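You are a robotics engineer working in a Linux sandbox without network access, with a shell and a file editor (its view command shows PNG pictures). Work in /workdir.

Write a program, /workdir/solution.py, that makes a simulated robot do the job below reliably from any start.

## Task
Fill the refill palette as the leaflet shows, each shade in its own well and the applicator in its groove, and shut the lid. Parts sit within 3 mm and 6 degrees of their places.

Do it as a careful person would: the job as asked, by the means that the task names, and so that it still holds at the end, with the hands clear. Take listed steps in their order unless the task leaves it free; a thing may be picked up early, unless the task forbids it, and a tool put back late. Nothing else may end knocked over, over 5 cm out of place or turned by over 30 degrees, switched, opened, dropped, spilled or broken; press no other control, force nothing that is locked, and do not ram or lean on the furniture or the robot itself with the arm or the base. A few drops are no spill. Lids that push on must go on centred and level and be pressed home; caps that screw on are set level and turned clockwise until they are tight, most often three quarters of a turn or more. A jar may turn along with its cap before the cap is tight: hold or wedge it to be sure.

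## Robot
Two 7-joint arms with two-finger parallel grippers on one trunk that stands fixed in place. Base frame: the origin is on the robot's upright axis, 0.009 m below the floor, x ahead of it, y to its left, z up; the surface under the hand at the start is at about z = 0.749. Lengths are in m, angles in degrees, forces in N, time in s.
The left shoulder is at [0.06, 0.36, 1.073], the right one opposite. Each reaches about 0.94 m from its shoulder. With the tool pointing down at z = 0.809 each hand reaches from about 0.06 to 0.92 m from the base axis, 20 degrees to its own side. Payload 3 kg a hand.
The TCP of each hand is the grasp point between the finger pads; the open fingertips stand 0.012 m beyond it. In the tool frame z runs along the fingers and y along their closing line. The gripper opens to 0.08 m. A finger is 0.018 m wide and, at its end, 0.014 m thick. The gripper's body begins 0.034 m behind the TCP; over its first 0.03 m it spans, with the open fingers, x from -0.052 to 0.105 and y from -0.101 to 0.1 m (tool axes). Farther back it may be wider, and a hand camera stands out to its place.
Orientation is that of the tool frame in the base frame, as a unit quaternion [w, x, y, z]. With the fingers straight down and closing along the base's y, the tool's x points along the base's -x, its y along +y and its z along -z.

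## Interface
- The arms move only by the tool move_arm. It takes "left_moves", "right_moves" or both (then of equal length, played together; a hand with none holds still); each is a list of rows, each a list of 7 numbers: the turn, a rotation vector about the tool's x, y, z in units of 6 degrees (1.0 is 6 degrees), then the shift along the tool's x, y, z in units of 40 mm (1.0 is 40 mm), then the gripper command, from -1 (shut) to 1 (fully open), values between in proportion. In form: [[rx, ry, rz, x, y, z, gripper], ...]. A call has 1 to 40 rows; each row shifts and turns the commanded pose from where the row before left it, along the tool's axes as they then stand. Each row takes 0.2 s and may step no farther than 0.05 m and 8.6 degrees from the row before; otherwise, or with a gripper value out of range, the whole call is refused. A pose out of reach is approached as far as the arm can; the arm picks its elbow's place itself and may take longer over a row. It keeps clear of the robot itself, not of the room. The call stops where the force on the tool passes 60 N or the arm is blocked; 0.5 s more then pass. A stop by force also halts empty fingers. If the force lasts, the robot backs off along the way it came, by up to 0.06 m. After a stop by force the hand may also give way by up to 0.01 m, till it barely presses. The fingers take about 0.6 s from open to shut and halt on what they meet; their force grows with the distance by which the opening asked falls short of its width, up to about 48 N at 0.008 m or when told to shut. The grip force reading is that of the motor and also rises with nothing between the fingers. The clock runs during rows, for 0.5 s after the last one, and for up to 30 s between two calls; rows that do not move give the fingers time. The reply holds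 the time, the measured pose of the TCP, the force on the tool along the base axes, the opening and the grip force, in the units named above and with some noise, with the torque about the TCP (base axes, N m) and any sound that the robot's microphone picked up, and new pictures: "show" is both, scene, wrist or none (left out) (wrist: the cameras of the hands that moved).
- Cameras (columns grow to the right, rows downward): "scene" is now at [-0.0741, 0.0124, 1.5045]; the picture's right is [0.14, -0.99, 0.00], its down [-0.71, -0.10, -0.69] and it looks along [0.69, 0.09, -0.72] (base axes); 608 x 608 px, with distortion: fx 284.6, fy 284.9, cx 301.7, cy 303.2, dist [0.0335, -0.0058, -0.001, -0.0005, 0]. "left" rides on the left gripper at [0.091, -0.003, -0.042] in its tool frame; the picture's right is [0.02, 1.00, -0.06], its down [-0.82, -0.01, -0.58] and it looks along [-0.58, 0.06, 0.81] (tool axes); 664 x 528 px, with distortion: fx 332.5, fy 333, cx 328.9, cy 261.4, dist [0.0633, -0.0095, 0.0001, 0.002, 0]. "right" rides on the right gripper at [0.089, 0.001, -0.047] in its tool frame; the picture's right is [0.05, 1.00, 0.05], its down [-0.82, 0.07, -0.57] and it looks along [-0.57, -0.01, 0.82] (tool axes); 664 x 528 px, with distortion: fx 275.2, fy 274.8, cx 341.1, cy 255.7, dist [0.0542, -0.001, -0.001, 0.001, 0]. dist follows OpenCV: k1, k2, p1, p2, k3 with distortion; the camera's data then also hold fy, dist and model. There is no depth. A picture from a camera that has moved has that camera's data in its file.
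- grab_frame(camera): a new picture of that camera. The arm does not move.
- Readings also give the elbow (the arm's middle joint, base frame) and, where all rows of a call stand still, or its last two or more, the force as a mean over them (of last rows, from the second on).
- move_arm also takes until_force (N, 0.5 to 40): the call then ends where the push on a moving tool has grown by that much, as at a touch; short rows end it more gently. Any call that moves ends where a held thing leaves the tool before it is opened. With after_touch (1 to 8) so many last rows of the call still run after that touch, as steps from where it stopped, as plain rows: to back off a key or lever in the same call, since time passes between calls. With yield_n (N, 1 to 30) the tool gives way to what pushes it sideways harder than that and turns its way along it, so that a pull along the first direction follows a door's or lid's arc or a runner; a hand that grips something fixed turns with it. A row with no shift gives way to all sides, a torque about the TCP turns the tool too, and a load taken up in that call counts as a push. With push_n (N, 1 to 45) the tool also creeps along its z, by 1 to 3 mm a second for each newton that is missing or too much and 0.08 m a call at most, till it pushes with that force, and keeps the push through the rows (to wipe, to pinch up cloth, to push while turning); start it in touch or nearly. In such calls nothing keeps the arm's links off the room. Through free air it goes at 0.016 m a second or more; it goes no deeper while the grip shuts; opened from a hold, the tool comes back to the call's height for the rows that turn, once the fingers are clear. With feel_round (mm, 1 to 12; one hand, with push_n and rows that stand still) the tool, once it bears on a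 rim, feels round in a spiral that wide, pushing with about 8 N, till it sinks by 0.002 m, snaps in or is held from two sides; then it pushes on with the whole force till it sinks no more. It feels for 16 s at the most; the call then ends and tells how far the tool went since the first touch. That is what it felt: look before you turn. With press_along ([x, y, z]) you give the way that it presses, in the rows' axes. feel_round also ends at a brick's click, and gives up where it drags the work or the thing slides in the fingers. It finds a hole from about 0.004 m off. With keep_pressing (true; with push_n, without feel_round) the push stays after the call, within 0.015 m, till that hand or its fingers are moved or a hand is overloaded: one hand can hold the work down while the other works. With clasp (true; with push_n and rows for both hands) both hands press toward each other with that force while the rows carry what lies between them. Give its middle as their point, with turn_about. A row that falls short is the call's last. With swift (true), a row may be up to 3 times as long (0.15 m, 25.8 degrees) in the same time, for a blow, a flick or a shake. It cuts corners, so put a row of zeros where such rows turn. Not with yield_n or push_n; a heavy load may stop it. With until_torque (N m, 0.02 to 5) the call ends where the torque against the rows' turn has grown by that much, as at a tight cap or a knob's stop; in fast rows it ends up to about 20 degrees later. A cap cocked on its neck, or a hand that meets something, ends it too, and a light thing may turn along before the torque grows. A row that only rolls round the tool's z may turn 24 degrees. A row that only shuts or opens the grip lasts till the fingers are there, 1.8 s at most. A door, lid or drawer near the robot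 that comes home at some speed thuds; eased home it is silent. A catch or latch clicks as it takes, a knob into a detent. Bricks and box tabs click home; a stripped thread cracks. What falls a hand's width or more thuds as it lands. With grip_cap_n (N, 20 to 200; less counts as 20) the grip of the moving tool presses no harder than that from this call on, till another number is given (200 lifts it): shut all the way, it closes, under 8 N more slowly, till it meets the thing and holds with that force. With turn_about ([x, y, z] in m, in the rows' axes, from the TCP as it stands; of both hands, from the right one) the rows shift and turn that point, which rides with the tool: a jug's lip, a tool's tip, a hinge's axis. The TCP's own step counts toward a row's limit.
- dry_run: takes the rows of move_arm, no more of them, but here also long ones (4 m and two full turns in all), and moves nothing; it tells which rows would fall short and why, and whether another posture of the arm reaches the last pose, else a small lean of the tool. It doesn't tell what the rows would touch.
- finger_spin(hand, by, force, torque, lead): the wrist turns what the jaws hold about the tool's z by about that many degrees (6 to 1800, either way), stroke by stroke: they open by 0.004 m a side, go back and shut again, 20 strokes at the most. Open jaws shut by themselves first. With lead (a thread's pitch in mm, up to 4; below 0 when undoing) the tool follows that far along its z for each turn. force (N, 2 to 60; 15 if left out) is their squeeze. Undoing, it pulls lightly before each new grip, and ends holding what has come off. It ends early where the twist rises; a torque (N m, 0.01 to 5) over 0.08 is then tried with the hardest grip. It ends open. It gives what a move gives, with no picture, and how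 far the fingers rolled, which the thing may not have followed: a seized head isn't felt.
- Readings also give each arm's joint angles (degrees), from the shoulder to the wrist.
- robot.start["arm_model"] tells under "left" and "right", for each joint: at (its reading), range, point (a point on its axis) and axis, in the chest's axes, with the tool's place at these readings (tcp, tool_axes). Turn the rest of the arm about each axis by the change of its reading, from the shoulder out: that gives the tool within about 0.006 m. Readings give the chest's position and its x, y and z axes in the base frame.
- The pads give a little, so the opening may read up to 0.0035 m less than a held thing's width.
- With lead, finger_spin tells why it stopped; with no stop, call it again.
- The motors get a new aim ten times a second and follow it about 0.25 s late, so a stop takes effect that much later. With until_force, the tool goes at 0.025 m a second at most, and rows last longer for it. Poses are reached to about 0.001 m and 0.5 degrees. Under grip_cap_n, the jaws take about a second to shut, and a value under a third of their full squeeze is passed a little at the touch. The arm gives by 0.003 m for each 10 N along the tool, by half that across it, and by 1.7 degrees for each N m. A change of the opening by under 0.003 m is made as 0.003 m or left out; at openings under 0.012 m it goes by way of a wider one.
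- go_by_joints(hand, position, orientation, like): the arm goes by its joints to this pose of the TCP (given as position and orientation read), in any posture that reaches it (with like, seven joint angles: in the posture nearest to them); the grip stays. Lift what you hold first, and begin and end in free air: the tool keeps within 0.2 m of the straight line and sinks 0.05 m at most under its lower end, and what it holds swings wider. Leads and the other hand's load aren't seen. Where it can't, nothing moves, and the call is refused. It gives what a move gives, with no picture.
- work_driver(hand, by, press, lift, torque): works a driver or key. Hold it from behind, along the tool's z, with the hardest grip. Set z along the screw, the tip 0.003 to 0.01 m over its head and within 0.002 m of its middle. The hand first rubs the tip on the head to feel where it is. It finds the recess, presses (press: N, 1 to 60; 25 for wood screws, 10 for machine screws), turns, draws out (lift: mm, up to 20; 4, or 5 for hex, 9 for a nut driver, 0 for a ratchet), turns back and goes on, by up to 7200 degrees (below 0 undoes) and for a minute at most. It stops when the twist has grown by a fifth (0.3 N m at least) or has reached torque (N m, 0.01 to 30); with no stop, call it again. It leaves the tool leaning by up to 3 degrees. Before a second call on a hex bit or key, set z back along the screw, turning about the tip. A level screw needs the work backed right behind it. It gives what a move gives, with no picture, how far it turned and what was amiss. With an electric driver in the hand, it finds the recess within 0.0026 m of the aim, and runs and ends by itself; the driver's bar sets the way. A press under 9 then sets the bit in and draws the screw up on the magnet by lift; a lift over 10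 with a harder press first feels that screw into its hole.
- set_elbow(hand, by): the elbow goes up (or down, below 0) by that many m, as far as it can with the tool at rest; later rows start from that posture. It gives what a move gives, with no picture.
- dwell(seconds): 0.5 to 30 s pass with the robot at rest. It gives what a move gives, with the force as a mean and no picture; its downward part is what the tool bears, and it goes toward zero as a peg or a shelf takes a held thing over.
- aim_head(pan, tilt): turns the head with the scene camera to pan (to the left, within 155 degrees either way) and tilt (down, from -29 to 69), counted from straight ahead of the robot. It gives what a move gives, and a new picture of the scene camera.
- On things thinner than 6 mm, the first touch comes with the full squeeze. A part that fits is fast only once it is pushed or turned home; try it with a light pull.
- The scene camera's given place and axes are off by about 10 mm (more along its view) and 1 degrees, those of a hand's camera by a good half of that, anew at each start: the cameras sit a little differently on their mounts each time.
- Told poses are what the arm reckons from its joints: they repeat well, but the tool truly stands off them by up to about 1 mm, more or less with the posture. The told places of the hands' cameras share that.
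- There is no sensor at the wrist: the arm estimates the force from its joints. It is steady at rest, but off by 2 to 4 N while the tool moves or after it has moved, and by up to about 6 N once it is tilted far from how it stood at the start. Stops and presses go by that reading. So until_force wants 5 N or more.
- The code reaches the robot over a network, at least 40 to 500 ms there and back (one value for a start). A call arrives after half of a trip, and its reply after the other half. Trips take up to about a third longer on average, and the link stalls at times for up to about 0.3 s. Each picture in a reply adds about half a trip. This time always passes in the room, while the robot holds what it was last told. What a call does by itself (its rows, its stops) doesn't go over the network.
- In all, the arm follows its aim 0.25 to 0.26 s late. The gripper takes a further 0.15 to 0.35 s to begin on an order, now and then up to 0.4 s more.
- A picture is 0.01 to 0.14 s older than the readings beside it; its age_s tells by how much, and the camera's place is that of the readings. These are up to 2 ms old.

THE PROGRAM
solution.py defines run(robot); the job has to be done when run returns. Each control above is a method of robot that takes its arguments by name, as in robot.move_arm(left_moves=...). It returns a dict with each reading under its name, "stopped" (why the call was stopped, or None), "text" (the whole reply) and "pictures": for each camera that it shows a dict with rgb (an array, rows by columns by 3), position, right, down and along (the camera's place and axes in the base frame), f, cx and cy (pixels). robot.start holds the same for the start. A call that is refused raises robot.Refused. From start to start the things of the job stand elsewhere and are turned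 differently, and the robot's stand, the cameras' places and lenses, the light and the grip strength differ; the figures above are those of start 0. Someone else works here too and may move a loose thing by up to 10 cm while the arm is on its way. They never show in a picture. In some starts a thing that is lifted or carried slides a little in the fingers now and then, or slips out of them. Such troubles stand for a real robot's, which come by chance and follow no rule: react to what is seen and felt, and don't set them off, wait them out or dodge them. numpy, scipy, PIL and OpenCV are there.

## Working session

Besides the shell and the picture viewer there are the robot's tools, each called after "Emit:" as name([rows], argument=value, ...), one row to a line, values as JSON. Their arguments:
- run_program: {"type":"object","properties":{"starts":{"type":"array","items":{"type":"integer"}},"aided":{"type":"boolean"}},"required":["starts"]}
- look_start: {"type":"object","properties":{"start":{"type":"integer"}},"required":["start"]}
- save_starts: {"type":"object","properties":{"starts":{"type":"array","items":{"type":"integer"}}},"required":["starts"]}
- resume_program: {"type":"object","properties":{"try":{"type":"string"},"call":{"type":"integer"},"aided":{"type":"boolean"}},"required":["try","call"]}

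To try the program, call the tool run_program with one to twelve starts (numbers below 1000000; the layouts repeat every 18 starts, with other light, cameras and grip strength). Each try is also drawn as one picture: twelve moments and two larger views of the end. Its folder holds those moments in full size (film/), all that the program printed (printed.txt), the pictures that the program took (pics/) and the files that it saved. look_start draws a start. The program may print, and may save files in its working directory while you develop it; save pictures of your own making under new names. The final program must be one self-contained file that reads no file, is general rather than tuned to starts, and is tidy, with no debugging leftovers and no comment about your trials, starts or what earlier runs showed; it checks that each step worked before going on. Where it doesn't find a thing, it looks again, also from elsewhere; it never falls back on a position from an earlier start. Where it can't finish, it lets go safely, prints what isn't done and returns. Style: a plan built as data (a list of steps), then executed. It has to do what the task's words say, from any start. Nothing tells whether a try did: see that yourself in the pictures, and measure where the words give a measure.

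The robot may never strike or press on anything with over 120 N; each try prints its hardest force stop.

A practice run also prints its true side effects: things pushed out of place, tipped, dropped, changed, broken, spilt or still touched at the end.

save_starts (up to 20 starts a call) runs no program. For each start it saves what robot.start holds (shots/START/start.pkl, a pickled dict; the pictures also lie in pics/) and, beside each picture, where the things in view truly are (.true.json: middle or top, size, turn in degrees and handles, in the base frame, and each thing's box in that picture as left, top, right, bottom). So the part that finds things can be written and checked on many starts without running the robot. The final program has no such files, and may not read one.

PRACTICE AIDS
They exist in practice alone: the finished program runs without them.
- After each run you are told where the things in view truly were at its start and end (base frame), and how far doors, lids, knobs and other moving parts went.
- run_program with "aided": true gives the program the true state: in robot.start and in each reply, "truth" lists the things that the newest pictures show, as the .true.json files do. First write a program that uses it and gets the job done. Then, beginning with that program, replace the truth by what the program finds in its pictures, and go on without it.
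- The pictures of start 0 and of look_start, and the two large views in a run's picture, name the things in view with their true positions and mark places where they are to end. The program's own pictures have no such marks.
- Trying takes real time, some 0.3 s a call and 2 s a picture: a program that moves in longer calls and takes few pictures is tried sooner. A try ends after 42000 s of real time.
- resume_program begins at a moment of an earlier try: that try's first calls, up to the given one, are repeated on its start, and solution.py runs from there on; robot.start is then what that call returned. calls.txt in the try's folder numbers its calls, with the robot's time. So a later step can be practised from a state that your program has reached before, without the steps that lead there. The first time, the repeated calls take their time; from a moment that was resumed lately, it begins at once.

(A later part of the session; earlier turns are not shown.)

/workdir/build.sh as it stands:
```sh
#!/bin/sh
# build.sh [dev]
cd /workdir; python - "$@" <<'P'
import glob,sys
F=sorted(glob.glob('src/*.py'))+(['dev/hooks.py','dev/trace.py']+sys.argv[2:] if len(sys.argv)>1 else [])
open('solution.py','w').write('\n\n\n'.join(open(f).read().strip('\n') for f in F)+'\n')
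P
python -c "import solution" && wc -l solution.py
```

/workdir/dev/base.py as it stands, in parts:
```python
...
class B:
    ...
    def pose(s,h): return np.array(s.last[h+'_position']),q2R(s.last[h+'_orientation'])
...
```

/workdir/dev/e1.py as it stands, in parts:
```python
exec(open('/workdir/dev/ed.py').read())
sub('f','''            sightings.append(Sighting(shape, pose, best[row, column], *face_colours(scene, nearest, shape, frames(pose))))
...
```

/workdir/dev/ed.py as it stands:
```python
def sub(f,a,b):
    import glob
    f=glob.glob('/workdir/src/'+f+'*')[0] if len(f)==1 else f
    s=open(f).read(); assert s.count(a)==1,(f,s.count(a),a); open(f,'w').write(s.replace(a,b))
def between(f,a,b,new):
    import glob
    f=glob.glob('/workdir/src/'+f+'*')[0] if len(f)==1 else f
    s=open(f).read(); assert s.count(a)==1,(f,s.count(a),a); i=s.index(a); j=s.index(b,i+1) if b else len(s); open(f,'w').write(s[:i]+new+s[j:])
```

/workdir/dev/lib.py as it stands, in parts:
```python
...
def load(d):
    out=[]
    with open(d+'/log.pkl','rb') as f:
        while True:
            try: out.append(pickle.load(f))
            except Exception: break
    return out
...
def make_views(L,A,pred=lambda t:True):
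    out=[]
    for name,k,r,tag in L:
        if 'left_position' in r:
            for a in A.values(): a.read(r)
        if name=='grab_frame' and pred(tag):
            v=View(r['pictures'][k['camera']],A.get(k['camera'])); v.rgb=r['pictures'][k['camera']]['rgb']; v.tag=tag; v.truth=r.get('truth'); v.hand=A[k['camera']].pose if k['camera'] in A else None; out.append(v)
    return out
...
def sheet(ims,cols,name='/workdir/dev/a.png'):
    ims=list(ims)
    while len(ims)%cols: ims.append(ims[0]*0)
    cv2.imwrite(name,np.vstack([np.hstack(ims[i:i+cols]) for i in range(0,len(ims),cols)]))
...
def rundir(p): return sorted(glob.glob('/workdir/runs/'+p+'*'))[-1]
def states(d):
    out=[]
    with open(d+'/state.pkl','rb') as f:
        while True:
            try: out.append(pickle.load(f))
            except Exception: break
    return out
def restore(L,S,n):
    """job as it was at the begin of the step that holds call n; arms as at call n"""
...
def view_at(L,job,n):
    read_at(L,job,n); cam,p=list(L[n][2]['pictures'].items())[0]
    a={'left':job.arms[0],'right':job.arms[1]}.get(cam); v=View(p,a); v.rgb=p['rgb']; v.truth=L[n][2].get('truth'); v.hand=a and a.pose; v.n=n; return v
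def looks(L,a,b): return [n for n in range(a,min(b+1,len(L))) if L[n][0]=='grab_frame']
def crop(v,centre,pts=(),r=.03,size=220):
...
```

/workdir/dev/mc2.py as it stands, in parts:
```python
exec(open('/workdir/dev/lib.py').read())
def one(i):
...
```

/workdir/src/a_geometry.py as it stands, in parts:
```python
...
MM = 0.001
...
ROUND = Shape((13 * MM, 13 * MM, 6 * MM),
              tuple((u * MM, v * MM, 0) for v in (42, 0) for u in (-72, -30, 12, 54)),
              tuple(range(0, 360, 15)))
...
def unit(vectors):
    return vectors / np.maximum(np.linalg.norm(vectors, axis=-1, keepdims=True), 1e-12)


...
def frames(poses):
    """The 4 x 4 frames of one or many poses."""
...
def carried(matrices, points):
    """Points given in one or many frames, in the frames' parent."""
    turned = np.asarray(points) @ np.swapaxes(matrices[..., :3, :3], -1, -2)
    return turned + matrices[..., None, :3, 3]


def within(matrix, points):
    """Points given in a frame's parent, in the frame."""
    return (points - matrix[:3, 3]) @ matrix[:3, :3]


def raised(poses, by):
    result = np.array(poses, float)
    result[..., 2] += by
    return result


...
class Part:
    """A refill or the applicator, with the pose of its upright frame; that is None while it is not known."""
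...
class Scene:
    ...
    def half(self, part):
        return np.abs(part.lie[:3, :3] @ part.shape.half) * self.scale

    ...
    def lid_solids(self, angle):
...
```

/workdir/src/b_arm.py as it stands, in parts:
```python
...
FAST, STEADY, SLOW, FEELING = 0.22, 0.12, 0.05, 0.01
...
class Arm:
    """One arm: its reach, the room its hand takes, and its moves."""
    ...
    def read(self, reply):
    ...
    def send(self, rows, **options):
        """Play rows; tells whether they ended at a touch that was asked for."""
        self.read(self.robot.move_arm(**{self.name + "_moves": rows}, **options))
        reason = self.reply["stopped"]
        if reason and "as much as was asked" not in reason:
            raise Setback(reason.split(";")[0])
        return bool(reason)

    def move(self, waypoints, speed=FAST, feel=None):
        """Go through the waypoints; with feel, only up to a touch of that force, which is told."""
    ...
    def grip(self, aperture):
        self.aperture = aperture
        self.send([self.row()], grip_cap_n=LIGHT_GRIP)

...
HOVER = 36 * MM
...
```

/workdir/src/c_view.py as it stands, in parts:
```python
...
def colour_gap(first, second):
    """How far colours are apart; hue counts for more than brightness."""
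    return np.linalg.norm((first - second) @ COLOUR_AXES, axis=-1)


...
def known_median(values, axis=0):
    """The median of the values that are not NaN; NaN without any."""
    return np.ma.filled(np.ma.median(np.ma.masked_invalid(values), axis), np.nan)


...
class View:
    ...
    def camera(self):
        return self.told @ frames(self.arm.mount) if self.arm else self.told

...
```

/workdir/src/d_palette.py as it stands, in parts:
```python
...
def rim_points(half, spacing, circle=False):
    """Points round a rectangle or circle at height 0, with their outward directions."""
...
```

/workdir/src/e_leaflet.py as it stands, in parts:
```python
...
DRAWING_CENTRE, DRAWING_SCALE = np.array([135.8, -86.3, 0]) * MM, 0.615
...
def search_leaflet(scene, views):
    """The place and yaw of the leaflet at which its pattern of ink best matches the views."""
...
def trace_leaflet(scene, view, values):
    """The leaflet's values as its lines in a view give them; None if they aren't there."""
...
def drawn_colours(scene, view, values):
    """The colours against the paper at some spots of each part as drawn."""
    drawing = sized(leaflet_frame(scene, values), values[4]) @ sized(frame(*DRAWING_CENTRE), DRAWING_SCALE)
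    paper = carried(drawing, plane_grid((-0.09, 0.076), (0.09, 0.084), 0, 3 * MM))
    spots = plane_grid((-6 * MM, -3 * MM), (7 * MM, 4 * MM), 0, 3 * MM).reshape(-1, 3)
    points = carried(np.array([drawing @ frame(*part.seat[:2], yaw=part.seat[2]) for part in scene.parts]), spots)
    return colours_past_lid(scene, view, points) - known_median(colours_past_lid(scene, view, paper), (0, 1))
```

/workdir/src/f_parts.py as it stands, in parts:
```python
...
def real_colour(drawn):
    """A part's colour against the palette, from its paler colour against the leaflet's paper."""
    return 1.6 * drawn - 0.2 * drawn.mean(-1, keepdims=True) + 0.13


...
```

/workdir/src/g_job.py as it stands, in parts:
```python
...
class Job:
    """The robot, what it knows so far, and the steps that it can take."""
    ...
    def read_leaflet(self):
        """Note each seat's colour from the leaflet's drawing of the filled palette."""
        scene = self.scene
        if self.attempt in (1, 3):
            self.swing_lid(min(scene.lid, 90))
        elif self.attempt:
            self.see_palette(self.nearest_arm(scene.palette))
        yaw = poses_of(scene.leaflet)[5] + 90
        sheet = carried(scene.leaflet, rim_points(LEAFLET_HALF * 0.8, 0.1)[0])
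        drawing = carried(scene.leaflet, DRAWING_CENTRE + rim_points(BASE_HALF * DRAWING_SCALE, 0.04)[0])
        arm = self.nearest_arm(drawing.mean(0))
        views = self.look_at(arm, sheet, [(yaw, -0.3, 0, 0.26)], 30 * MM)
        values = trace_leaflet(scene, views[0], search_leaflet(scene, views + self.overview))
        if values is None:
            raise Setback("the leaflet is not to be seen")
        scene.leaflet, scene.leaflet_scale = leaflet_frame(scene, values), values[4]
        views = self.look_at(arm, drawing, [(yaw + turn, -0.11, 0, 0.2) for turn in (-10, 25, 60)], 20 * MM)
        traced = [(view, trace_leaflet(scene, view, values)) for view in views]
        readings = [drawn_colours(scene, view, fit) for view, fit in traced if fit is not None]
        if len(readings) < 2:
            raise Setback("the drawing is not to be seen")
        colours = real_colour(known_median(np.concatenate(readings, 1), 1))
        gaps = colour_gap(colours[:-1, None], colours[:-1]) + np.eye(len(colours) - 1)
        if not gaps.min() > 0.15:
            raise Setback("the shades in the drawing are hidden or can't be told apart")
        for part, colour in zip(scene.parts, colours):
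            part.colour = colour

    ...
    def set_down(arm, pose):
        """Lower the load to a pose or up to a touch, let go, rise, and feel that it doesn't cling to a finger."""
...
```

View /workdir/dev/a.png

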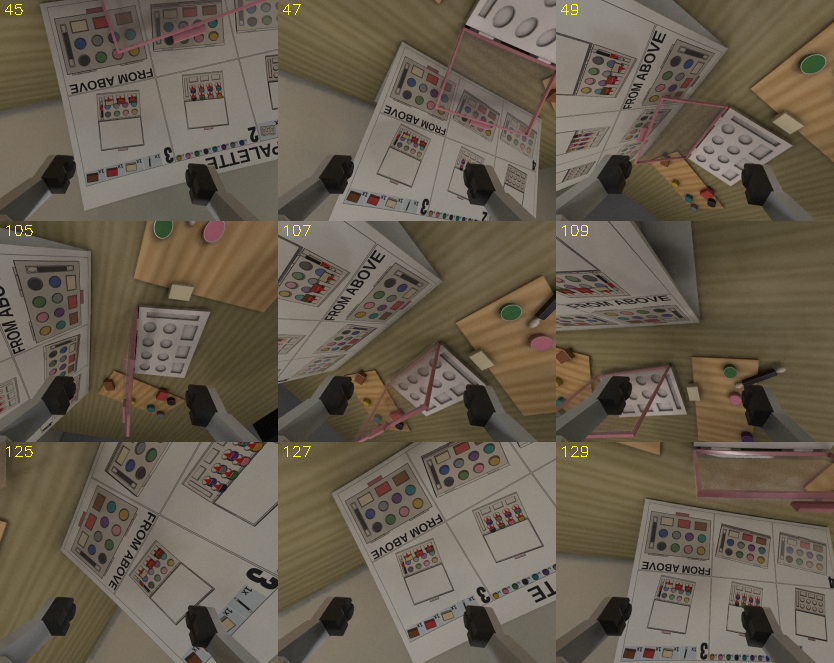

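```bash
cd /workdir && cat > dev/t26.py <<'E'
exec(open('/workdir/dev/lib.py').read())
for run in sys.argv[1:]:
    d=rundir(run); L=load(d); S=states(d); ref=np.array([p['colour'] for p in S[-1]['parts']])
    N=[n for n,x in enumerate(L) if x[0]=='grab_frame' and x[3]=='read leaflet']
    ends=[n for n in N if L[n+1][3]!='read leaflet']
    for e in ends:
        ns=N[N.index(e)-3:N.index(e)+1]; job=restore(L,S,e+1); sc=job.scene
        v=view_at(L,job,ns[0]); values=trace_leaflet(sc,v,search_leaflet(sc,[v]))
        for n in ns[1:]:
            v=view_at(L,job,n); fit=trace_leaflet(sc,v,values)
            c=unit(within(sc.leaflet,v.camera[:3,3])-DRAWING_CENTRE)[2]
            print(run[-3:],n,'cos %.2f'%c,None if fit is None else (100*colour_gap(real_colour(known_median(drawn_colours(sc,v,fit),1)),ref)).round())
E
python dev/t26.py 029 025_start102 025_start106 025_start108 | sed 's/\. */ /g'
```

```text
029 45 cos 0 88 [ 5 5 2 3 nan 25 5 2 nan  9 2 5 ]
029 47 cos 0 87 [nan  3 4 6 nan 17 1 2 nan  6 2 4 ]
029 49 cos 0 58 None
029 105 cos 0 79 [3 3 5 3 3 8 3 3 5 1 2 3 ]
029 107 cos 0 55 None
029 109 cos 0 28 [107 67 85 87 129 90 45 113 96 106 84 29 ]
029 125 cos 0 77 [1 4 1 3 2 0 2 3 4 0 0 4 ]
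029 127 cos 0 89 [1 1 6 1 2 5 1 1 2 5 2 0 ]
029 129 cos 0 95 [ 0 2 4 3 7 4 4 4 10 5 6 4 ]
102 46 cos 0 95 [1 2 3 2 2 5 2 2 3 3 5 2 ]
102 48 cos 0 89 [2 2 1 2 0 1 3 2 1 4 2 0 ]
102 50 cos 0 71 [3 3 2 1 4 4 1 0 4 1 1 2 ]
106 46 cos 0 85 [ 5 1 1 3 8 12 11 8 15 14 9 13 ]
106 48 cos 0 83 [ 80 59 106 80 41 99 74 121 85 115 28 18 ]
106 50 cos 0 69 [0 0 1 0 0 0 0 0 0 0 0 6 ]
108 47 cos 0 83 [3 0 2 2 8 4 1 5 9 6 6 7 ]
108 49 cos 0 87 [ 4 3 2 5 8 10 11 14 7 13 15 13 ]
108 51 cos 0 63 [2 4 7 8 0 0 4 0 0 0 0 0 ]
```

```bash
cd /workdir && python - <<'E'
exec(open('dev/ed.py').read())
open('src/e_leaflet.py','a').write('''

def agreeing(readings):
    """Those readings of the drawn colours that another one bears out."""
    middles = [known_median(reading, 1) for reading in readings]
    return [reading for reading, middle in zip(readings, middles)
            if sum(known_median(colour_gap(middle, other)) < 0.15 for other in middles) > 1]
''')
sub('g','readings = [drawn_colours(scene, view, fit) for view, fit in traced if fit is not None]','readings = agreeing([drawn_colours(scene, view, fit) for view, fit in traced if fit is not None])')
sub('g','for turn in (-10, 25, 60)]','for turn in (-10, 20, 48)]')
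E
cat > dev/x1.py <<'E'
def run(robot):
    robot.start['pictures']=robot.grab_frame(camera='right')['pictures']; a=Arm(robot,'right'); a.aperture=a.opening
    Arm.move=_move; send=Arm.send
    def s2(s,rows,**k):
        r=send(s,rows,**k); P=min([x for x in robot.grab_frame(camera='right')['truth'] if x['name']=='eyeshadow refill'],key=lambda x:np.linalg.norm(x['centre']-a.pose[:3]))
        print('z %.1f op %.1f'%(a.pose[2]*1e3,a.opening*1e3),(within(frames(a.pose),np.array(P['centre']))*1e3).round(1)); return r
    Arm.send=s2
    low=a.pose; a.move([raised(low,HOVER)],SLOW); a.grip(0); a.load=Part('x',ROUND,None)
    Job.set_down(a,raised(low,MM))
E
./build.sh dev dev/x1.py
```

```text
2019 solution.py
```

Emit:
resume_program(try="024_start108", call=208, aided=true)

```text
start 108: the program ran to its end; ended at 460 s after 13 calls; force stops 0; side effects: none; picture: runs/030_start108/film.png
truly, at the start (base frame, m): refill palette middle [0.674, 0.0, 0.755], turned 6.0 degrees; eyeshadow refill middle [0.588, -0.184, 0.762], turned 170.0 degrees; eyeshadow refill middle [0.561, 0.355, 0.755], turned 33.0 degrees; eyeshadow refill middle [0.516, -0.183, 0.755], turned -45.0 degrees; eyeshadow refill middle [0.71, 0.136, 0.762], turned 112.0 degrees; eyeshadow refill middle [0.739, -0.205, 0.762], turned 10.0 degrees; eyeshadow refill middle [0.621, 0.27, 0.762], turned -91.0 degrees; eyeshadow refill middle [0.68, 0.22, 0.762], turned 112.0 degrees; eyeshadow refill middle [0.651, -0.256, 0.762], turned 102.0 degrees; bronzer refill middle [0.801, 0.277, 0.755], turned 18.0 degrees; blush refill middle [0.666, -0.188, 0.762], turned -101.0 degrees; highlighter refill middle [0.586, 0.177, 0.762], turned -53.0 degrees; applicator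 middle [0.741, -0.291, 0.761], turned 72.0 degrees; shade board middle [0.646, -0.233, 0.752], turned -101.0 degrees; refill palette lid middle [0.659, 0.132, 0.8], turned to 140.0 degrees (shut 0.0, open 140.0); shade board middle [0.653, 0.214, 0.752], turned -109.0 degrees
truly, at the end (base frame, m): refill palette middle [0.673, -0.002, 0.755], turned 6.0 degrees; eyeshadow refill middle [0.596, 0.032, 0.761], turned 175.0 degrees; eyeshadow refill middle [0.638, 0.037, 0.761], turned 18.0 degrees; eyeshadow refill middle [0.516, -0.183, 0.755], turned -45.0 degrees; eyeshadow refill middle [0.71, 0.136, 0.762], turned 112.0 degrees; eyeshadow refill middle [0.739, -0.205, 0.762], turned 10.0 degrees; eyeshadow refill middle [0.643, -0.005, 0.761], turned -84.0 degrees; eyeshadow refill middle [0.685, 0.0, 0.761], turned 133.0 degrees; eyeshadow refill middle [0.651, -0.256, 0.762], turned 102.0 degrees; bronzer refill middle [0.801, 0.277, 0.755], turned 18.0 degrees; blush refill middle [0.666, -0.188, 0.762], turned -101.0 degrees; highlighter refill middle [0.586, 0.177, 0.762], turned -53.0 degrees; applicator middle [0.741, -0.291, 0.761], turned 72.0 degrees; refill palette lid middle [0.658, 0.129, 0.8], turned to 140.0 degrees (shut 0.0, open 140.0); shade board middle [0.653, 0.214, 0.752], turned -109.0 degrees; shade board middle [0.646, -0.233, 0.752], turned -101.0 degrees
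truly, parts that move: refill palette lid turns from 0 (shut) to 140 (open) degrees: 140 at the start, 140 to 140 on the way, 140 at the end
z 808.3 op 29.2 [ -0.7  -2.2 -11.3]
z 808.4 op 25.0 [ -0.9   0.1 -11.4]
z 775.7 op 25.0 [ -0.7   0.  -11.7]
z 775.7 op 29.8 [ -0.7  -0.1 -14.7]
z 811.1 op 29.8 [ -0.8  -0.6 -50.1]
z 811.6 op 0.0 [ -1.2  -0.4 -50.6]
```

```bash
cd /workdir && ./build.sh dev
```

```text
2008 solution.py
```

Emit:
run_program(starts=[110,111,112,113,114,115,116,117,120,124], aided=true)

```text
start 110: the program ran to its end; ended at 962 s after 496 calls; force stops 0; side effects: none; picture: runs/031_start110/film.png
truly, at the start (base frame, m): refill palette middle [0.603, -0.145, 0.75], turned -99.0 degrees; eyeshadow refill middle [0.759, -0.009, 0.756], turned -73.0 degrees; eyeshadow refill middle [0.577, 0.131, 0.756], turned 97.0 degrees; eyeshadow refill middle [0.488, -0.303, 0.753], turned -11.0 degrees; eyeshadow refill middle [0.56, -0.323, 0.756], turned 66.0 degrees; eyeshadow refill middle [0.561, -0.374, 0.756], turned 122.0 degrees; eyeshadow refill middle [0.704, 0.111, 0.756], turned -123.0 degrees; eyeshadow refill middle [0.658, -0.013, 0.75], turned -56.0 degrees; eyeshadow refill middle [0.685, -0.303, 0.756], turned 55.0 degrees; bronzer refill middle [0.61, -0.318, 0.756], turned 35.0 degrees; blush refill middle [0.755, 0.077, 0.756], turned 14.0 degrees; highlighter refill middle [0.648, 0.073, 0.756], turned -171.0 degrees; applicator middle [0.734, -0.427, 0.754], turned 3.0 degrees; shade board middle [0.676, 0.072, 0.747], turned -112.0 degrees; refill palette lid middle [0.728, -0.165, 0.792], turned to 140.0 degrees (shut 0.0, open 140.0); shade board middle [0.597, -0.366, 0.747], turned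 -83.0 degrees
truly, at the end (base frame, m): refill palette middle [0.605, -0.142, 0.75], turned -99.0 degrees; eyeshadow refill middle [0.656, -0.081, 0.756], turned -85.0 degrees; eyeshadow refill middle [0.649, -0.121, 0.756], turned 86.0 degrees; eyeshadow refill middle [0.643, -0.161, 0.756], turned -67.0 degrees; eyeshadow refill middle [0.636, -0.2, 0.756], turned 44.0 degrees; eyeshadow refill middle [0.617, -0.074, 0.756], turned 127.0 degrees; eyeshadow refill middle [0.61, -0.114, 0.756], turned -129.0 degrees; eyeshadow refill middle [0.604, -0.154, 0.756], turned -48.0 degrees; eyeshadow refill middle [0.597, -0.194, 0.756], turned 75.0 degrees; bronzer refill middle [0.575, -0.074, 0.756], turned 81.0 degrees; blush refill middle [0.566, -0.128, 0.756], turned 81.0 degrees; highlighter refill middle [0.557, -0.181, 0.756], turned -99.0 degrees; applicator middle [0.591, -0.222, 0.755], turned -99.0 degrees; shade board middle [0.597, -0.366, 0.747], turned -83.0 degrees
truly, parts that move: refill palette lid turns from 0 (shut) to 140 (open) degrees: 140 at the start, -0 to 140 on the way, -0 at the end
seat eyeshadow 8: eyeshadow 8 is no longer where it was
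The palette is filled and its lid is shut.

start 111: the program ran to its end; ended at 1434 s after 659 calls; force stops 0; side effects: none; picture: runs/031_start111/film.png
truly, at the start (base frame, m): refill palette middle [0.679, 0.056, 0.754], turned -101.0 degrees; eyeshadow refill middle [0.531, -0.13, 0.754], turned 161.0 degrees; eyeshadow refill middle [0.601, -0.247, 0.761], turned 166.0 degrees; eyeshadow refill middle [0.772, 0.227, 0.761], turned 50.0 degrees; eyeshadow refill middle [0.848, 0.254, 0.761], turned 104.0 degrees; eyeshadow refill middle [0.683, 0.199, 0.754], turned 117.0 degrees; eyeshadow refill middle [0.786, -0.124, 0.754], turned 138.0 degrees; eyeshadow refill middle [0.57, -0.056, 0.754], turned -80.0 degrees; eyeshadow refill middle [0.662, 0.347, 0.761], turned -35.0 degrees; highlighter refill middle [0.707, -0.109, 0.754], turned -9.0 degrees; blush refill middle [0.739, 0.267, 0.761], turned 87.0 degrees; bronzer refill middle [0.604, 0.202, 0.754], turned -89.0 degrees; applicator middle [0.726, -0.215, 0.76], turned -117.0 degrees; shade board middle [0.752, 0.277, 0.752], turned -107.0 degrees; shade board middle [0.674, -0.198, 0.752], turned -96.0 degrees; refill palette lid middle [0.801, 0.033, 0.796], turned to 140.0 degrees (shut 0.0, open 140.0)
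truly, at the end (base frame, m): refill palette middle [0.67, 0.059, 0.754], turned -100.0 degrees; eyeshadow refill middle [0.721, 0.12, 0.76], turned 164.0 degrees; eyeshadow refill middle [0.714, 0.08, 0.76], turned 139.0 degrees; eyeshadow refill middle [0.707, 0.041, 0.76], turned 39.0 degrees; eyeshadow refill middle [0.7, 0.003, 0.76], turned 98.0 degrees; eyeshadow refill middle [0.682, 0.127, 0.76], turned 122.0 degrees; eyeshadow refill middle [0.675, 0.087, 0.76], turned 95.0 degrees; eyeshadow refill middle [0.668, 0.048, 0.76], turned -88.0 degrees; eyeshadow refill middle [0.661, 0.009, 0.76], turned -45.0 degrees; highlighter refill middle [0.641, 0.127, 0.76], turned 80.0 degrees; blush refill middle [0.632, 0.075, 0.76], turned 80.0 degrees; bronzer refill middle [0.623, 0.023, 0.76], turned -100.0 degrees; applicator middle [0.656, -0.019, 0.759], turned -100.0 degrees
truly, parts that move: refill palette lid turns from 0 (shut) to 140 (open) degrees: 140 at the start, -0 to 140 on the way, -0 at the end
seat eyeshadow 6: eyeshadow 6 is no longer where it was
The palette is filled and its lid is shut.

start 112: the program ran to its end; ended at 906 s after 530 calls; force stops 0; side effects: none; picture: runs/031_start112/film.png
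truly, at the start (base frame, m): refill palette middle [0.625, 0.044, 0.75], turned -74.0 degrees; eyeshadow refill middle [0.611, 0.314, 0.754], turned -93.0 degrees; eyeshadow refill middle [0.546, 0.324, 0.75], turned 15.0 degrees; eyeshadow refill middle [0.587, -0.191, 0.756], turned -42.0 degrees; eyeshadow refill middle [0.581, -0.118, 0.756], turned 167.0 degrees; eyeshadow refill middle [0.717, 0.204, 0.756], turned 52.0 degrees; eyeshadow refill middle [0.533, 0.148, 0.756], turned 107.0 degrees; eyeshadow refill middle [0.772, -0.181, 0.756], turned 145.0 degrees; eyeshadow refill middle [0.744, -0.216, 0.756], turned -102.0 degrees; bronzer refill middle [0.523, 0.232, 0.756], turned 91.0 degrees; blush refill middle [0.664, 0.208, 0.756], turned 13.0 degrees; highlighter refill middle [0.785, -0.109, 0.756], turned -84.0 degrees; applicator middle [0.625, -0.188, 0.756], turned -155.0 degrees; shade board middle [0.631, 0.239, 0.747], turned -74.0 degrees; refill palette lid middle [0.748, 0.079, 0.793], turned to 140.0 degrees (shut 0.0, open 140.0); shade board middle [0.698, -0.156, 0.747], turned -80.0 degrees
truly, at the end (base frame, m): refill palette middle [0.668, 0.037, 0.75], turned -69.0 degrees; eyeshadow refill middle [0.681, 0.118, 0.756], turned -133.0 degrees; eyeshadow refill middle [0.695, 0.08, 0.756], turned 22.0 degrees; eyeshadow refill middle [0.71, 0.041, 0.756], turned -50.0 degrees; eyeshadow refill middle [0.725, 0.003, 0.756], turned -178.0 degrees; eyeshadow refill middle [0.642, 0.103, 0.756], turned 57.0 degrees; eyeshadow refill middle [0.657, 0.065, 0.756], turned 113.0 degrees; eyeshadow refill middle [0.672, 0.026, 0.756], turned 152.0 degrees; eyeshadow refill middle [0.687, -0.011, 0.756], turned -111.0 degrees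; bronzer refill middle [0.607, 0.082, 0.756], turned 111.0 degrees; blush refill middle [0.626, 0.031, 0.756], turned -69.0 degrees; highlighter refill middle [0.646, -0.02, 0.756], turned -69.0 degrees; applicator middle [0.696, -0.039, 0.755], turned 111.0 degrees
truly, parts that move: refill palette lid turns from 0 (shut) to 140 (open) degrees: 140 at the start, -0 to 140 on the way, -0 at the end
calibrate hand left: the palette is no longer where it was
The palette is filled and its lid is shut.

start 113: the program ran to its end; ended at 849 s after 526 calls; force stops 0; side effects: none; picture: runs/031_start113/film.png
truly, at the start (base frame, m): refill palette middle [0.699, 0.092, 0.749], turned -90.0 degrees; eyeshadow refill middle [0.624, -0.13, 0.754], turned -179.0 degrees; eyeshadow refill middle [0.714, 0.344, 0.754], turned -95.0 degrees; eyeshadow refill middle [0.687, -0.034, 0.752], turned 117.0 degrees; eyeshadow refill middle [0.799, 0.286, 0.754], turned 58.0 degrees; eyeshadow refill middle [0.804, -0.075, 0.754], turned 84.0 degrees; eyeshadow refill middle [0.638, 0.407, 0.754], turned 164.0 degrees; eyeshadow refill middle [0.767, 0.227, 0.749], turned 139.0 degrees; eyeshadow refill middle [0.834, -0.182, 0.754], turned -109.0 degrees; bronzer refill middle [0.697, 0.383, 0.754], turned 80.0 degrees; blush refill middle [0.634, 0.23, 0.749], turned -68.0 degrees; highlighter refill middle [0.656, -0.065, 0.754], turned -104.0 degrees; applicator middle [0.784, -0.171, 0.754], turned -42.0 degrees
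truly, at the end (base frame, m): refill palette middle [0.693, 0.095, 0.749], turned -89.0 degrees; eyeshadow refill middle [0.735, 0.17, 0.755], turned -179.0 degrees; eyeshadow refill middle [0.736, 0.127, 0.755], turned -79.0 degrees; eyeshadow refill middle [0.736, 0.083, 0.755], turned 85.0 degrees; eyeshadow refill middle [0.736, 0.04, 0.755], turned 57.0 degrees; eyeshadow refill middle [0.692, 0.17, 0.755], turned 84.0 degrees; eyeshadow refill middle [0.692, 0.127, 0.755], turned 166.0 degrees; eyeshadow refill middle [0.693, 0.083, 0.755], turned 140.0 degrees; eyeshadow refill middle [0.693, 0.039, 0.755], turned -65.0 degrees; bronzer refill middle [0.648, 0.162, 0.755], turned 91.0 degrees; blush refill middle [0.648, 0.104, 0.755], turned -89.0 degrees; highlighter refill middle [0.649, 0.046, 0.755], turned -89.0 degrees; applicator middle [0.693, 0.008, 0.754], turned -90.0 degrees
truly, parts that move: refill palette lid turns from 0 (shut) to 140 (open) degrees: 140 at the start, -0 to 140 on the way, -0 at the end
swing lid 10: the lid did not follow the hand
The palette is filled and its lid is shut.

start 114: the program ran to its end; ended at 939 s after 495 calls; force stops 0; side effects: none; picture: runs/031_start114/film.png
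truly, at the start (base frame, m): refill palette middle [0.646, 0.025, 0.741], turned -92.0 degrees; eyeshadow refill middle [0.601, 0.274, 0.746], turned -102.0 degrees; eyeshadow refill middle [0.728, 0.206, 0.746], turned -42.0 degrees; eyeshadow refill middle [0.604, -0.195, 0.746], turned 95.0 degrees; eyeshadow refill middle [0.679, -0.194, 0.746], turned 152.0 degrees; eyeshadow refill middle [0.634, -0.129, 0.746], turned -177.0 degrees; eyeshadow refill middle [0.633, -0.233, 0.746], turned 134.0 degrees; eyeshadow refill middle [0.777, 0.222, 0.746], turned 10.0 degrees; eyeshadow refill middle [0.701, 0.328, 0.741], turned 94.0 degrees; bronzer refill middle [0.68, 0.185, 0.746], turned -60.0 degrees; blush refill middle [0.716, -0.129, 0.746], turned 132.0 degrees; highlighter refill middle [0.763, 0.281, 0.746], turned -117.0 degrees; applicator middle [0.744, -0.282, 0.746], turned 149.0 degrees; refill palette lid middle [0.77, 0.021, 0.782], turned to 140.0 degrees (shut 0.0, open 140.0); shade board middle [0.692, 0.234, 0.738], turned -88.0 degrees; shade board middle [0.695, -0.197, 0.738], turned -103.0 degrees
truly, at the end (base frame, m): refill palette middle [0.642, 0.026, 0.741], turned -92.0 degrees; eyeshadow refill middle [0.683, 0.093, 0.746], turned -88.0 degrees; eyeshadow refill middle [0.682, 0.053, 0.746], turned -58.0 degrees; eyeshadow refill middle [0.681, 0.014, 0.746], turned 130.0 degrees; eyeshadow refill middle [0.679, -0.025, 0.746], turned 152.0 degrees; eyeshadow refill middle [0.644, 0.094, 0.746], turned 180.0 degrees; eyeshadow refill middle [0.642, 0.055, 0.746], turned 134.0 degrees; eyeshadow refill middle [0.641, 0.015, 0.746], turned 9.0 degrees; eyeshadow refill middle [0.64, -0.024, 0.746], turned 102.0 degrees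; bronzer refill middle [0.604, 0.089, 0.746], turned -92.0 degrees; blush refill middle [0.602, 0.036, 0.746], turned 88.0 degrees; highlighter refill middle [0.6, -0.017, 0.746], turned -92.0 degrees; applicator middle [0.638, -0.053, 0.746], turned 88.0 degrees
truly, parts that move: refill palette lid turns from 0 (shut) to 140 (open) degrees: 140 at the start, -0 to 140 on the way, -0 at the end
The palette is filled and its lid is shut.

start 115: the program ran to its end; ended at 828 s after 484 calls; force stops 0; side effects: none; picture: runs/031_start115/film.png
truly, at the start (base frame, m): refill palette middle [0.621, 0.04, 0.745], turned -75.0 degrees; eyeshadow refill middle [0.777, -0.243, 0.745], turned 166.0 degrees; eyeshadow refill middle [0.637, 0.205, 0.751], turned 27.0 degrees; eyeshadow refill middle [0.592, -0.158, 0.751], turned -52.0 degrees; eyeshadow refill middle [0.532, -0.177, 0.745], turned 74.0 degrees; eyeshadow refill middle [0.519, 0.213, 0.751], turned -92.0 degrees; eyeshadow refill middle [0.782, 0.294, 0.745], turned 92.0 degrees; eyeshadow refill middle [0.655, -0.089, 0.751], turned 139.0 degrees; eyeshadow refill middle [0.519, 0.273, 0.751], turned -104.0 degrees; highlighter refill middle [0.727, -0.131, 0.751], turned -163.0 degrees; blush refill middle [0.547, 0.198, 0.751], turned 166.0 degrees; bronzer refill middle [0.685, 0.3, 0.751], turned 89.0 degrees; applicator middle [0.758, -0.161, 0.75], turned -30.0 degrees; shade board middle [0.621, 0.237, 0.742], turned -91.0 degrees; shade board middle [0.694, -0.142, 0.742], turned -77.0 degrees; refill palette lid middle [0.744, 0.072, 0.788], turned to 140.0 degrees (shut 0.0, open 140.0)
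truly, at the end (base frame, m): refill palette middle [0.613, 0.038, 0.745], turned -75.0 degrees; eyeshadow refill middle [0.634, 0.115, 0.751], turned 167.0 degrees; eyeshadow refill middle [0.645, 0.076, 0.751], turned 43.0 degrees; eyeshadow refill middle [0.655, 0.036, 0.751], turned -51.0 degrees; eyeshadow refill middle [0.666, -0.002, 0.751], turned 73.0 degrees; eyeshadow refill middle [0.595, 0.105, 0.751], turned -93.0 degrees; eyeshadow refill middle [0.606, 0.066, 0.751], turned 91.0 degrees; eyeshadow refill middle [0.616, 0.027, 0.751], turned 139.0 degrees; eyeshadow refill middle [0.626, -0.013, 0.751], turned -101.0 degrees; highlighter refill middle [0.558, 0.088, 0.751], turned 105.0 degrees; blush refill middle [0.572, 0.036, 0.751], turned 105.0 degrees; bronzer refill middle [0.585, -0.016, 0.751], turned 105.0 degrees; applicator middle [0.633, -0.041, 0.75], turned -75.0 degrees
truly, parts that move: refill palette lid turns from 0 (shut) to 140 (open) degrees: 140 at the start, -0 to 140 on the way, -0 at the end
The palette is filled and its lid is shut.

start 116: the program ran to its end; ended at 999 s after 489 calls; force stops 0; side effects: none; picture: runs/031_start116/film.png
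truly, at the start (base frame, m): refill palette middle [0.657, -0.069, 0.756], turned 71.0 degrees; eyeshadow refill middle [0.768, 0.193, 0.761], turned 144.0 degrees; eyeshadow refill middle [0.649, 0.251, 0.756], turned 133.0 degrees; eyeshadow refill middle [0.639, -0.212, 0.761], turned -16.0 degrees; eyeshadow refill middle [0.705, 0.107, 0.761], turned -5.0 degrees; eyeshadow refill middle [0.552, -0.245, 0.761], turned -29.0 degrees; eyeshadow refill middle [0.763, -0.258, 0.761], turned 160.0 degrees; eyeshadow refill middle [0.778, -0.317, 0.756], turned 0.0 degrees; eyeshadow refill middle [0.684, 0.155, 0.761], turned -48.0 degrees; bronzer refill middle [0.612, 0.163, 0.761], turned -114.0 degrees; blush refill middle [0.818, 0.149, 0.761], turned -149.0 degrees; highlighter refill middle [0.717, -0.238, 0.761], turned -137.0 degrees; applicator middle [0.676, -0.344, 0.761], turned 65.0 degrees; shade board middle [0.724, 0.147, 0.752], turned -87.0 degrees; shade board middle [0.639, -0.267, 0.752], turned -106.0 degrees; refill palette lid middle [0.529, -0.025, 0.802], turned to 140.0 degrees (shut 0.0, open 140.0)
truly, at the end (base frame, m): refill palette middle [0.664, -0.072, 0.756], turned 72.0 degrees; eyeshadow refill middle [0.6, -0.129, 0.762], turned 142.0 degrees; eyeshadow refill middle [0.613, -0.088, 0.762], turned 130.0 degrees; eyeshadow refill middle [0.627, -0.047, 0.762], turned 5.0 degrees; eyeshadow refill middle [0.64, -0.006, 0.762], turned 8.0 degrees; eyeshadow refill middle [0.641, -0.142, 0.762], turned -30.0 degrees; eyeshadow refill middle [0.654, -0.101, 0.762], turned 157.0 degrees; eyeshadow refill middle [0.668, -0.06, 0.762], turned 28.0 degrees; eyeshadow refill middle [0.681, -0.019, 0.762], turned -52.0 degrees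; bronzer refill middle [0.685, -0.149, 0.762], turned -108.0 degrees; blush refill middle [0.703, -0.094, 0.762], turned -108.0 degrees; highlighter refill middle [0.721, -0.039, 0.762], turned -108.0 degrees; applicator middle [0.69, 0.011, 0.761], turned 72.0 degrees
truly, parts that move: refill palette lid turns from 0 (shut) to 140 (open) degrees: 140 at the start, -0 to 140 on the way, -0 at the end
The palette is filled and its lid is shut.

start 117: the program ran to its end; ended at 944 s after 501 calls; force stops 0; side effects: none; picture: runs/031_start117/film.png
truly, at the start (base frame, m): refill palette middle [0.585, 0.05, 0.751], turned -72.0 degrees; eyeshadow refill middle [0.634, -0.123, 0.757], turned -168.0 degrees; eyeshadow refill middle [0.722, -0.128, 0.757], turned 44.0 degrees; eyeshadow refill middle [0.786, -0.193, 0.757], turned 154.0 degrees; eyeshadow refill middle [0.566, -0.164, 0.757], turned -66.0 degrees; eyeshadow refill middle [0.619, 0.208, 0.757], turned 117.0 degrees; eyeshadow refill middle [0.507, 0.285, 0.757], turned 100.0 degrees; eyeshadow refill middle [0.515, 0.203, 0.757], turned -66.0 degrees; eyeshadow refill middle [0.726, 0.262, 0.757], turned 79.0 degrees; bronzer refill middle [0.575, 0.276, 0.757], turned -97.0 degrees; blush refill middle [0.726, 0.296, 0.757], turned -161.0 degrees; highlighter refill middle [0.767, -0.05, 0.751], turned 74.0 degrees; applicator middle [0.749, -0.182, 0.756], turned -154.0 degrees; shade board middle [0.686, -0.154, 0.748], turned -84.0 degrees; shade board middle [0.614, 0.251, 0.748], turned -97.0 degrees; refill palette lid middle [0.703, 0.088, 0.793], turned to 140.0 degrees (shut 0.0, open 140.0)
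truly, at the end (base frame, m): refill palette middle [0.582, 0.055, 0.751], turned -71.0 degrees; eyeshadow refill middle [0.597, 0.132, 0.756], turned -160.0 degrees; eyeshadow refill middle [0.61, 0.095, 0.756], turned 45.0 degrees; eyeshadow refill middle [0.623, 0.057, 0.756], turned 172.0 degrees; eyeshadow refill middle [0.636, 0.02, 0.756], turned -58.0 degrees; eyeshadow refill middle [0.56, 0.119, 0.756], turned 123.0 degrees; eyeshadow refill middle [0.573, 0.082, 0.756], turned 107.0 degrees; eyeshadow refill middle [0.586, 0.044, 0.756], turned -64.0 degrees; eyeshadow refill middle [0.599, 0.007, 0.756], turned 81.0 degrees; bronzer refill middle [0.525, 0.1, 0.756], turned -71.0 degrees; blush refill middle [0.542, 0.05, 0.756], turned 109.0 degrees; highlighter refill middle [0.559, 0.0, 0.756], turned 109.0 degrees; applicator middle [0.607, -0.02, 0.756], turned 109.0 degrees
truly, parts that move: refill palette lid turns from 0 (shut) to 140 (open) degrees: 140 at the start, -0 to 140 on the way, -0 at the end
The palette is filled and its lid is shut.

start 120: the program ran to its end; ended at 1226 s after 609 calls; force stops 0; side effects: none; picture: runs/031_start120/film.png
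truly, at the start (base frame, m): refill palette middle [0.652, -0.039, 0.739], turned -92.0 degrees; eyeshadow refill middle [0.706, -0.176, 0.744], turned 103.0 degrees; eyeshadow refill middle [0.551, 0.227, 0.739], turned 143.0 degrees; eyeshadow refill middle [0.669, 0.262, 0.744], turned -126.0 degrees; eyeshadow refill middle [0.878, -0.113, 0.739], turned -13.0 degrees; eyeshadow refill middle [0.869, -0.195, 0.744], turned -146.0 degrees; eyeshadow refill middle [0.817, 0.182, 0.744], turned -8.0 degrees; eyeshadow refill middle [0.643, 0.117, 0.739], turned -47.0 degrees; eyeshadow refill middle [0.83, -0.251, 0.744], turned -44.0 degrees; bronzer refill middle [0.803, 0.252, 0.744], turned -58.0 degrees; blush refill middle [0.769, -0.166, 0.744], turned -136.0 degrees; highlighter refill middle [0.71, 0.196, 0.744], turned -6.0 degrees; applicator middle [0.766, -0.249, 0.744], turned -159.0 degrees; refill palette lid middle [0.784, -0.043, 0.783], turned to 140.0 degrees (shut 0.0, open 140.0); shade board middle [0.775, -0.227, 0.735], turned -80.0 degrees; shade board middle [0.711, 0.207, 0.735], turned -91.0 degrees
truly, at the end (base frame, m): refill palette middle [0.642, -0.039, 0.739], turned -91.0 degrees; eyeshadow refill middle [0.686, 0.033, 0.745], turned 87.0 degrees; eyeshadow refill middle [0.685, -0.01, 0.745], turned 141.0 degrees; eyeshadow refill middle [0.684, -0.052, 0.745], turned -126.0 degrees; eyeshadow refill middle [0.683, -0.095, 0.745], turned -105.0 degrees; eyeshadow refill middle [0.644, 0.033, 0.745], turned -146.0 degrees; eyeshadow refill middle [0.643, -0.009, 0.745], turned -9.0 degrees; eyeshadow refill middle [0.642, -0.051, 0.745], turned -49.0 degrees; eyeshadow refill middle [0.641, -0.093, 0.745], turned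 -46.0 degrees; bronzer refill middle [0.601, 0.028, 0.745], turned -91.0 degrees; blush refill middle [0.599, -0.029, 0.745], turned 89.0 degrees; highlighter refill middle [0.598, -0.086, 0.745], turned 89.0 degrees; applicator middle [0.64, -0.124, 0.744], turned 89.0 degrees
truly, parts that move: refill palette lid turns from 0 (shut) to 140 (open) degrees: 140 at the start, -0 to 140 on the way, -0 at the end
The palette is filled and its lid is shut.

start 124: the program ran to its end; ended at 1038 s after 548 calls; force stops 0; side effects: none; picture: runs/031_start124/film.png
truly, at the start (base frame, m): refill palette middle [0.605, -0.218, 0.746], turned -111.0 degrees; eyeshadow refill middle [0.674, -0.051, 0.752], turned -109.0 degrees; eyeshadow refill middle [0.71, -0.425, 0.752], turned -36.0 degrees; eyeshadow refill middle [0.575, -0.451, 0.752], turned 140.0 degrees; eyeshadow refill middle [0.498, -0.439, 0.752], turned 26.0 degrees; eyeshadow refill middle [0.73, -0.034, 0.752], turned -162.0 degrees; eyeshadow refill middle [0.637, 0.065, 0.752], turned -148.0 degrees; eyeshadow refill middle [0.611, -0.381, 0.752], turned 57.0 degrees; eyeshadow refill middle [0.792, 0.043, 0.752], turned 160.0 degrees; bronzer refill middle [0.732, 0.081, 0.752], turned 173.0 degrees; blush refill middle [0.839, -0.016, 0.752], turned 45.0 degrees; highlighter refill middle [0.676, -0.403, 0.752], turned 68.0 degrees; applicator middle [0.754, -0.475, 0.749], turned -118.0 degrees; shade board middle [0.617, -0.418, 0.743], turned -94.0 degrees; shade board middle [0.73, 0.014, 0.743], turned -91.0 degrees; refill palette lid middle [0.724, -0.264, 0.789], turned to 140.0 degrees (shut 0.0, open 140.0)
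truly, at the end (base frame, m): refill palette middle [0.603, -0.213, 0.746], turned -112.0 degrees; eyeshadow refill middle [0.667, -0.164, 0.752], turned -134.0 degrees; eyeshadow refill middle [0.652, -0.201, 0.752], turned -28.0 degrees; eyeshadow refill middle [0.636, -0.239, 0.752], turned 149.0 degrees; eyeshadow refill middle [0.621, -0.277, 0.752], turned 21.0 degrees; eyeshadow refill middle [0.63, -0.149, 0.752], turned -154.0 degrees; eyeshadow refill middle [0.615, -0.186, 0.752], turned -158.0 degrees; eyeshadow refill middle [0.599, -0.224, 0.752], turned 66.0 degrees; eyeshadow refill middle [0.584, -0.262, 0.752], turned 138.0 degrees; bronzer refill middle [0.589, -0.139, 0.752], turned -112.0 degrees; blush refill middle [0.568, -0.19, 0.752], turned 68.0 degrees; highlighter refill middle [0.548, -0.24, 0.752], turned 68.0 degrees; applicator middle [0.572, -0.289, 0.751], turned -112.0 degrees; shade board middle [0.617, -0.418, 0.743], turned -94.0 degrees
truly, parts that move: refill palette lid turns from 0 (shut) to 140 (open) degrees: 140 at the start, -0 to 140 on the way, -0 at the end
seat oblong refill 2: there is no room to take it
set aside oblong refill 2: it is no longer where it was
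seat oblong refill 2: there is no room to take it
The palette is filled and its lid is shut.
```

```bash
cd /workdir && N=12 python dev/sum.py 031; sed -n '/STEP seat oblong refill 2/,$p' runs/031_start124/trace.txt | grep -v "track\|inseat" | head -32 | cut -c1-110
```

```text
== 031_start110 497 calls 12 parts, bad [] click
   226 part 8 went [-29. -76.   0.] tilt 0 in seat eyeshadow 8
   228 part 8 went [ -5. -12.   0.] tilt 0 in seat eyeshadow 8
   232 nomeasure
   232 FAILED seat eyeshadow 8
== 031_start111 660 calls 12 parts, bad [] click
   224 part 6 went [ 9. 75.  0.] tilt 0 in seat eyeshadow 6
   226 part 6 went [ 1. 14.  0.] tilt 0 in seat eyeshadow 6
   229 measure [ 768.8 -136.1 16.7 0. 0. -5.4] 0.30 side 0.01 0.10 [ -27.2 -101.1 11.7 0. 0. ]
   229 FAILED seat eyeshadow 6
   324 moved refill palette [-4.  0.  0.] in swing lid 50
   611 moved refill palette [-6.  1.  0.] in swing lid 10
== 031_start112 531 calls 12 parts, bad [] click
   24 moved refill palette [61.  3.  4.] in calibrate hand left
   26 FAILED calibrate hand left
   68 moved refill palette [-20.  -4.   0.] in make room for lid
== 031_start113 527 calls 12 parts, bad [] click
   478 moved refill palette [-5.  1.  0.] in swing lid 10
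   511 track True 0.72 [-0.6 -3.2 -0.6 1.2]
   511 lid 51.50 48.90
   511 FAILED swing lid 10
== 031_start114 496 calls 12 parts, bad [] click
   89 moved shade board [-1.  7.  0.] in seat eyeshadow 8
   91 moved shade board [ -2. -22.   2.] in seat eyeshadow 8
   91 part 1 went [ -3. -23.   0.] tilt 0 in seat eyeshadow 8
   91 part 2 went [ -2. -21.   0.] tilt 0 in seat eyeshadow 8
   91 part 7 went [ -2. -19.   0.] tilt 0 in seat eyeshadow 8
   91 part 9 went [ -1. -22.   0.] tilt 0 in seat eyeshadow 8
   91 part 11 went [ -3. -20.   0.] tilt 0 in seat eyeshadow 8
== 031_start115 485 calls 12 parts, bad [] click
   454 moved refill palette [-4. -2.  0.] in swing lid 10
== 031_start116 490 calls 12 parts, bad [] click
   383 measure [ 717.7 -239.2 11.9 -5.9 -4.3 43.2] 0.88 up [ 0.7 -1.2 0.3 0.2 7.3]
   421 track True 0.67 [ 9.5 -9.7 -0.3 4.5]
   423 track False 0.45 [ 9.5 -9.7 -0.3 4.5]
   458 moved refill palette [ 4. -2. -1.] in swing lid 10
   465 track True 0.83 [ 2.5 -0.7 -0.3 0.9]
== 031_start117 502 calls 12 parts, bad [] click
   469 moved refill palette [-5. -1.  0.] in swing lid 10
== 031_start120 610 calls 12 parts, bad [] click
   297 moved refill palette [-4. -1.  0.] in swing lid 70
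   485 moved refill palette [-5. -1.  0.] in swing lid 90
   549 touch seat applicator [-0.1 0.2 6.1]
== 031_start124 549 calls 12 parts, bad [] click
   350 track True 0.91 [ 2.7 -0.8 -0.7 0.3]
   356 FAILED seat oblong refill 2
   405 shift oblong refill 2 4.01 0.98 0.30
   405 FAILED set aside oblong refill 2
   419 FAILED seat oblong refill 2
   433 shift oblong refill 2 2.66 0.98 0.29
   517 moved refill palette [-7.  4.  0.] in swing lid 10
  350 STEP seat oblong refill 2 cpu 132
  356 measure [838.6 -14.   11.9   0.    0.   46.1] 0.80 up 0.01 0.10 [-0.4  2.  -0.4  1.1  0. ]
! 356 FAILED seat oblong refill 2
  356 STEP let go cpu 137
  357 STEP make room for lid cpu 140
  357 STEP seat oblong refill 3 cpu 140
  366 measure [ 675.8 -402.8   12.5    0.     0.    68.4] 0.86 up [-0.2  0.2  0.2  0.4  0. ]
  371 shift oblong refill 3 0.54 0.95 0.20
  376 took right 6.12 [ 9.3 -3.7 68.4] -0.66
  381 touch seat oblong refill 3 [0.8 0.7 1. ]
  390 STEP set aside oblong refill 2 cpu 144
  399 measure [839.3 -14.6  11.7   0.    0.   46.4] 0.85 up 0.01 0.10 [ 0.3  1.4 -0.6  1.4  0. ]
! 405 shift oblong refill 2 4.01 0.98 0.30
! 405 FAILED set aside oblong refill 2
  405 STEP let go cpu 149
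  406 STEP find parts cpu 149
  413 STEP make room for lid cpu 152
  413 STEP seat oblong refill 2 cpu 152
  419 measure [838.5 -15.1  12.2   0.    0.   45.4] 0.99 up [-0.5  0.9 -0.1  0.4  0. ]
! 419 FAILED seat oblong refill 2
  419 STEP let go cpu 154
  420 STEP make room for lid cpu 157
  420 STEP set aside oblong refill 2 cpu 157
  429 measure [840.  -15.   11.8   0.    0.   46.3] 0.90 up [ 1.   1.  -0.5  1.3  0. ]
! 433 shift oblong refill 2 2.66 0.98 0.29
  438 took left 12.63 [-22.1 -23.1 -43.7] -0.28
  443 STEP seat oblong refill 2 cpu 160
  452 measure [638.2  67.5  12.    0.    0.    0.4] 0.89 up [ 1.2 -0.5 -0.3  0.4  0. ]
  455 shift oblong refill 2 0.84 1.00 0.38
  459 took right 1.71 [0.  0.  0.4] -0.66
  472 STEP seat applicator cpu 164
  479 measure [ 755.  -475.5    9.     3.6    6.8  152.3] 0.94 up [ 1.  -0.5 -0.2  0.3  1.7]
```

```bash
cd /workdir && sed -n '/^def track_palette/,$p' src/d_palette.py | grep -v '^$' | sed '/^def palette_white/,+3d'; cat > dev/t27.py <<'E'
exec(open('/workdir/dev/lib.py').read())
d=rundir('031_start113'); L=load(d); S=states(d); job=restore(L,S,512); sc=job.scene; ims=[]
for n in looks(L,505,511):
    v=view_at(L,job,n); P=lambda a:np.vstack([carried(s.matrix,rim_points(s.half,.003)[0]+[0,0,s.half[2]]) for s in sc.lid_solids(a)])
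    ims.append(crop(v,sc.palette[:3]+[0,0,.02],[P(2.6),P(51.5)],r=.2,size=430))
sheet(ims,2)
E
python dev/t27.py
```

```text
def track_palette(scene, views):
    """Bring the palette's pose up to date; tells whether the views show it."""
    outline = palette_outline([part.seat for part in scene.parts if part.seated])
    def fit(guess):
        return trace(dict.fromkeys(views, outline), drop_in_light, 3 * MM,
                     lambda trial: sized(frames(trial), scene.scale),
                     guess, [5 * MM, 5 * MM, 0, 0, 0, 3], tolerance=2.5)[:2]
    fits = [fit(scene.palette)]
    if fits[0][1] < 0.8:
        fits += [fit(guess) for _, guess in (sight_palette(scene, view) for view in views) if guess is not None]
    pose, share = best_fit(fits)
    if share > 0.6:
        scene.palette = pose
    return share > 0.6
def lid_angle(scene, views):
    """The angle at which the lid's pink frame stands out most in the views; None if it hardly does."""
    points, outward = rim_points((BASE_HALF[0] - MM, LID_LENGTH / 2 - MM), 4 * MM)
    keep = outward[:, 1] < 0.5
    points = (points[keep] + [0, -LID_LENGTH / 2, 2 * MM]) * scene.scale
    ahead = points + np.cross(outward[keep], [0, 0, MM])
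    angles = np.arange(0, 150, 0.5)
    lids = np.array([scene.lid_frame(angle) for angle in angles])
    ridges = []
    for view in views:
        pink = blurred(view.colour @ np.float32([1.2, -2, 0.8]), 1)
        pixels = view.project(carried(lids, points))
        distance = np.linalg.norm(carried(lids, points) - view.camera[:3, 3], axis=-1, keepdims=True)
        across = unit(view.project(carried(lids, ahead)) - pixels)[..., ::-1] * [1, -1]
        across *= 2 + 5 * MM * view.focal[0] / distance
        beside = np.maximum(sampled(pink, pixels + across), sampled(pink, pixels - across))
        ridges.append(np.nan_to_num(np.clip(sampled(pink, pixels) - beside, -0.1, 0.3)).mean(1))
    scores = np.mean(ridges, 0)
    return angles[scores.argmax()] if scores.max() > 0.02 else None
```

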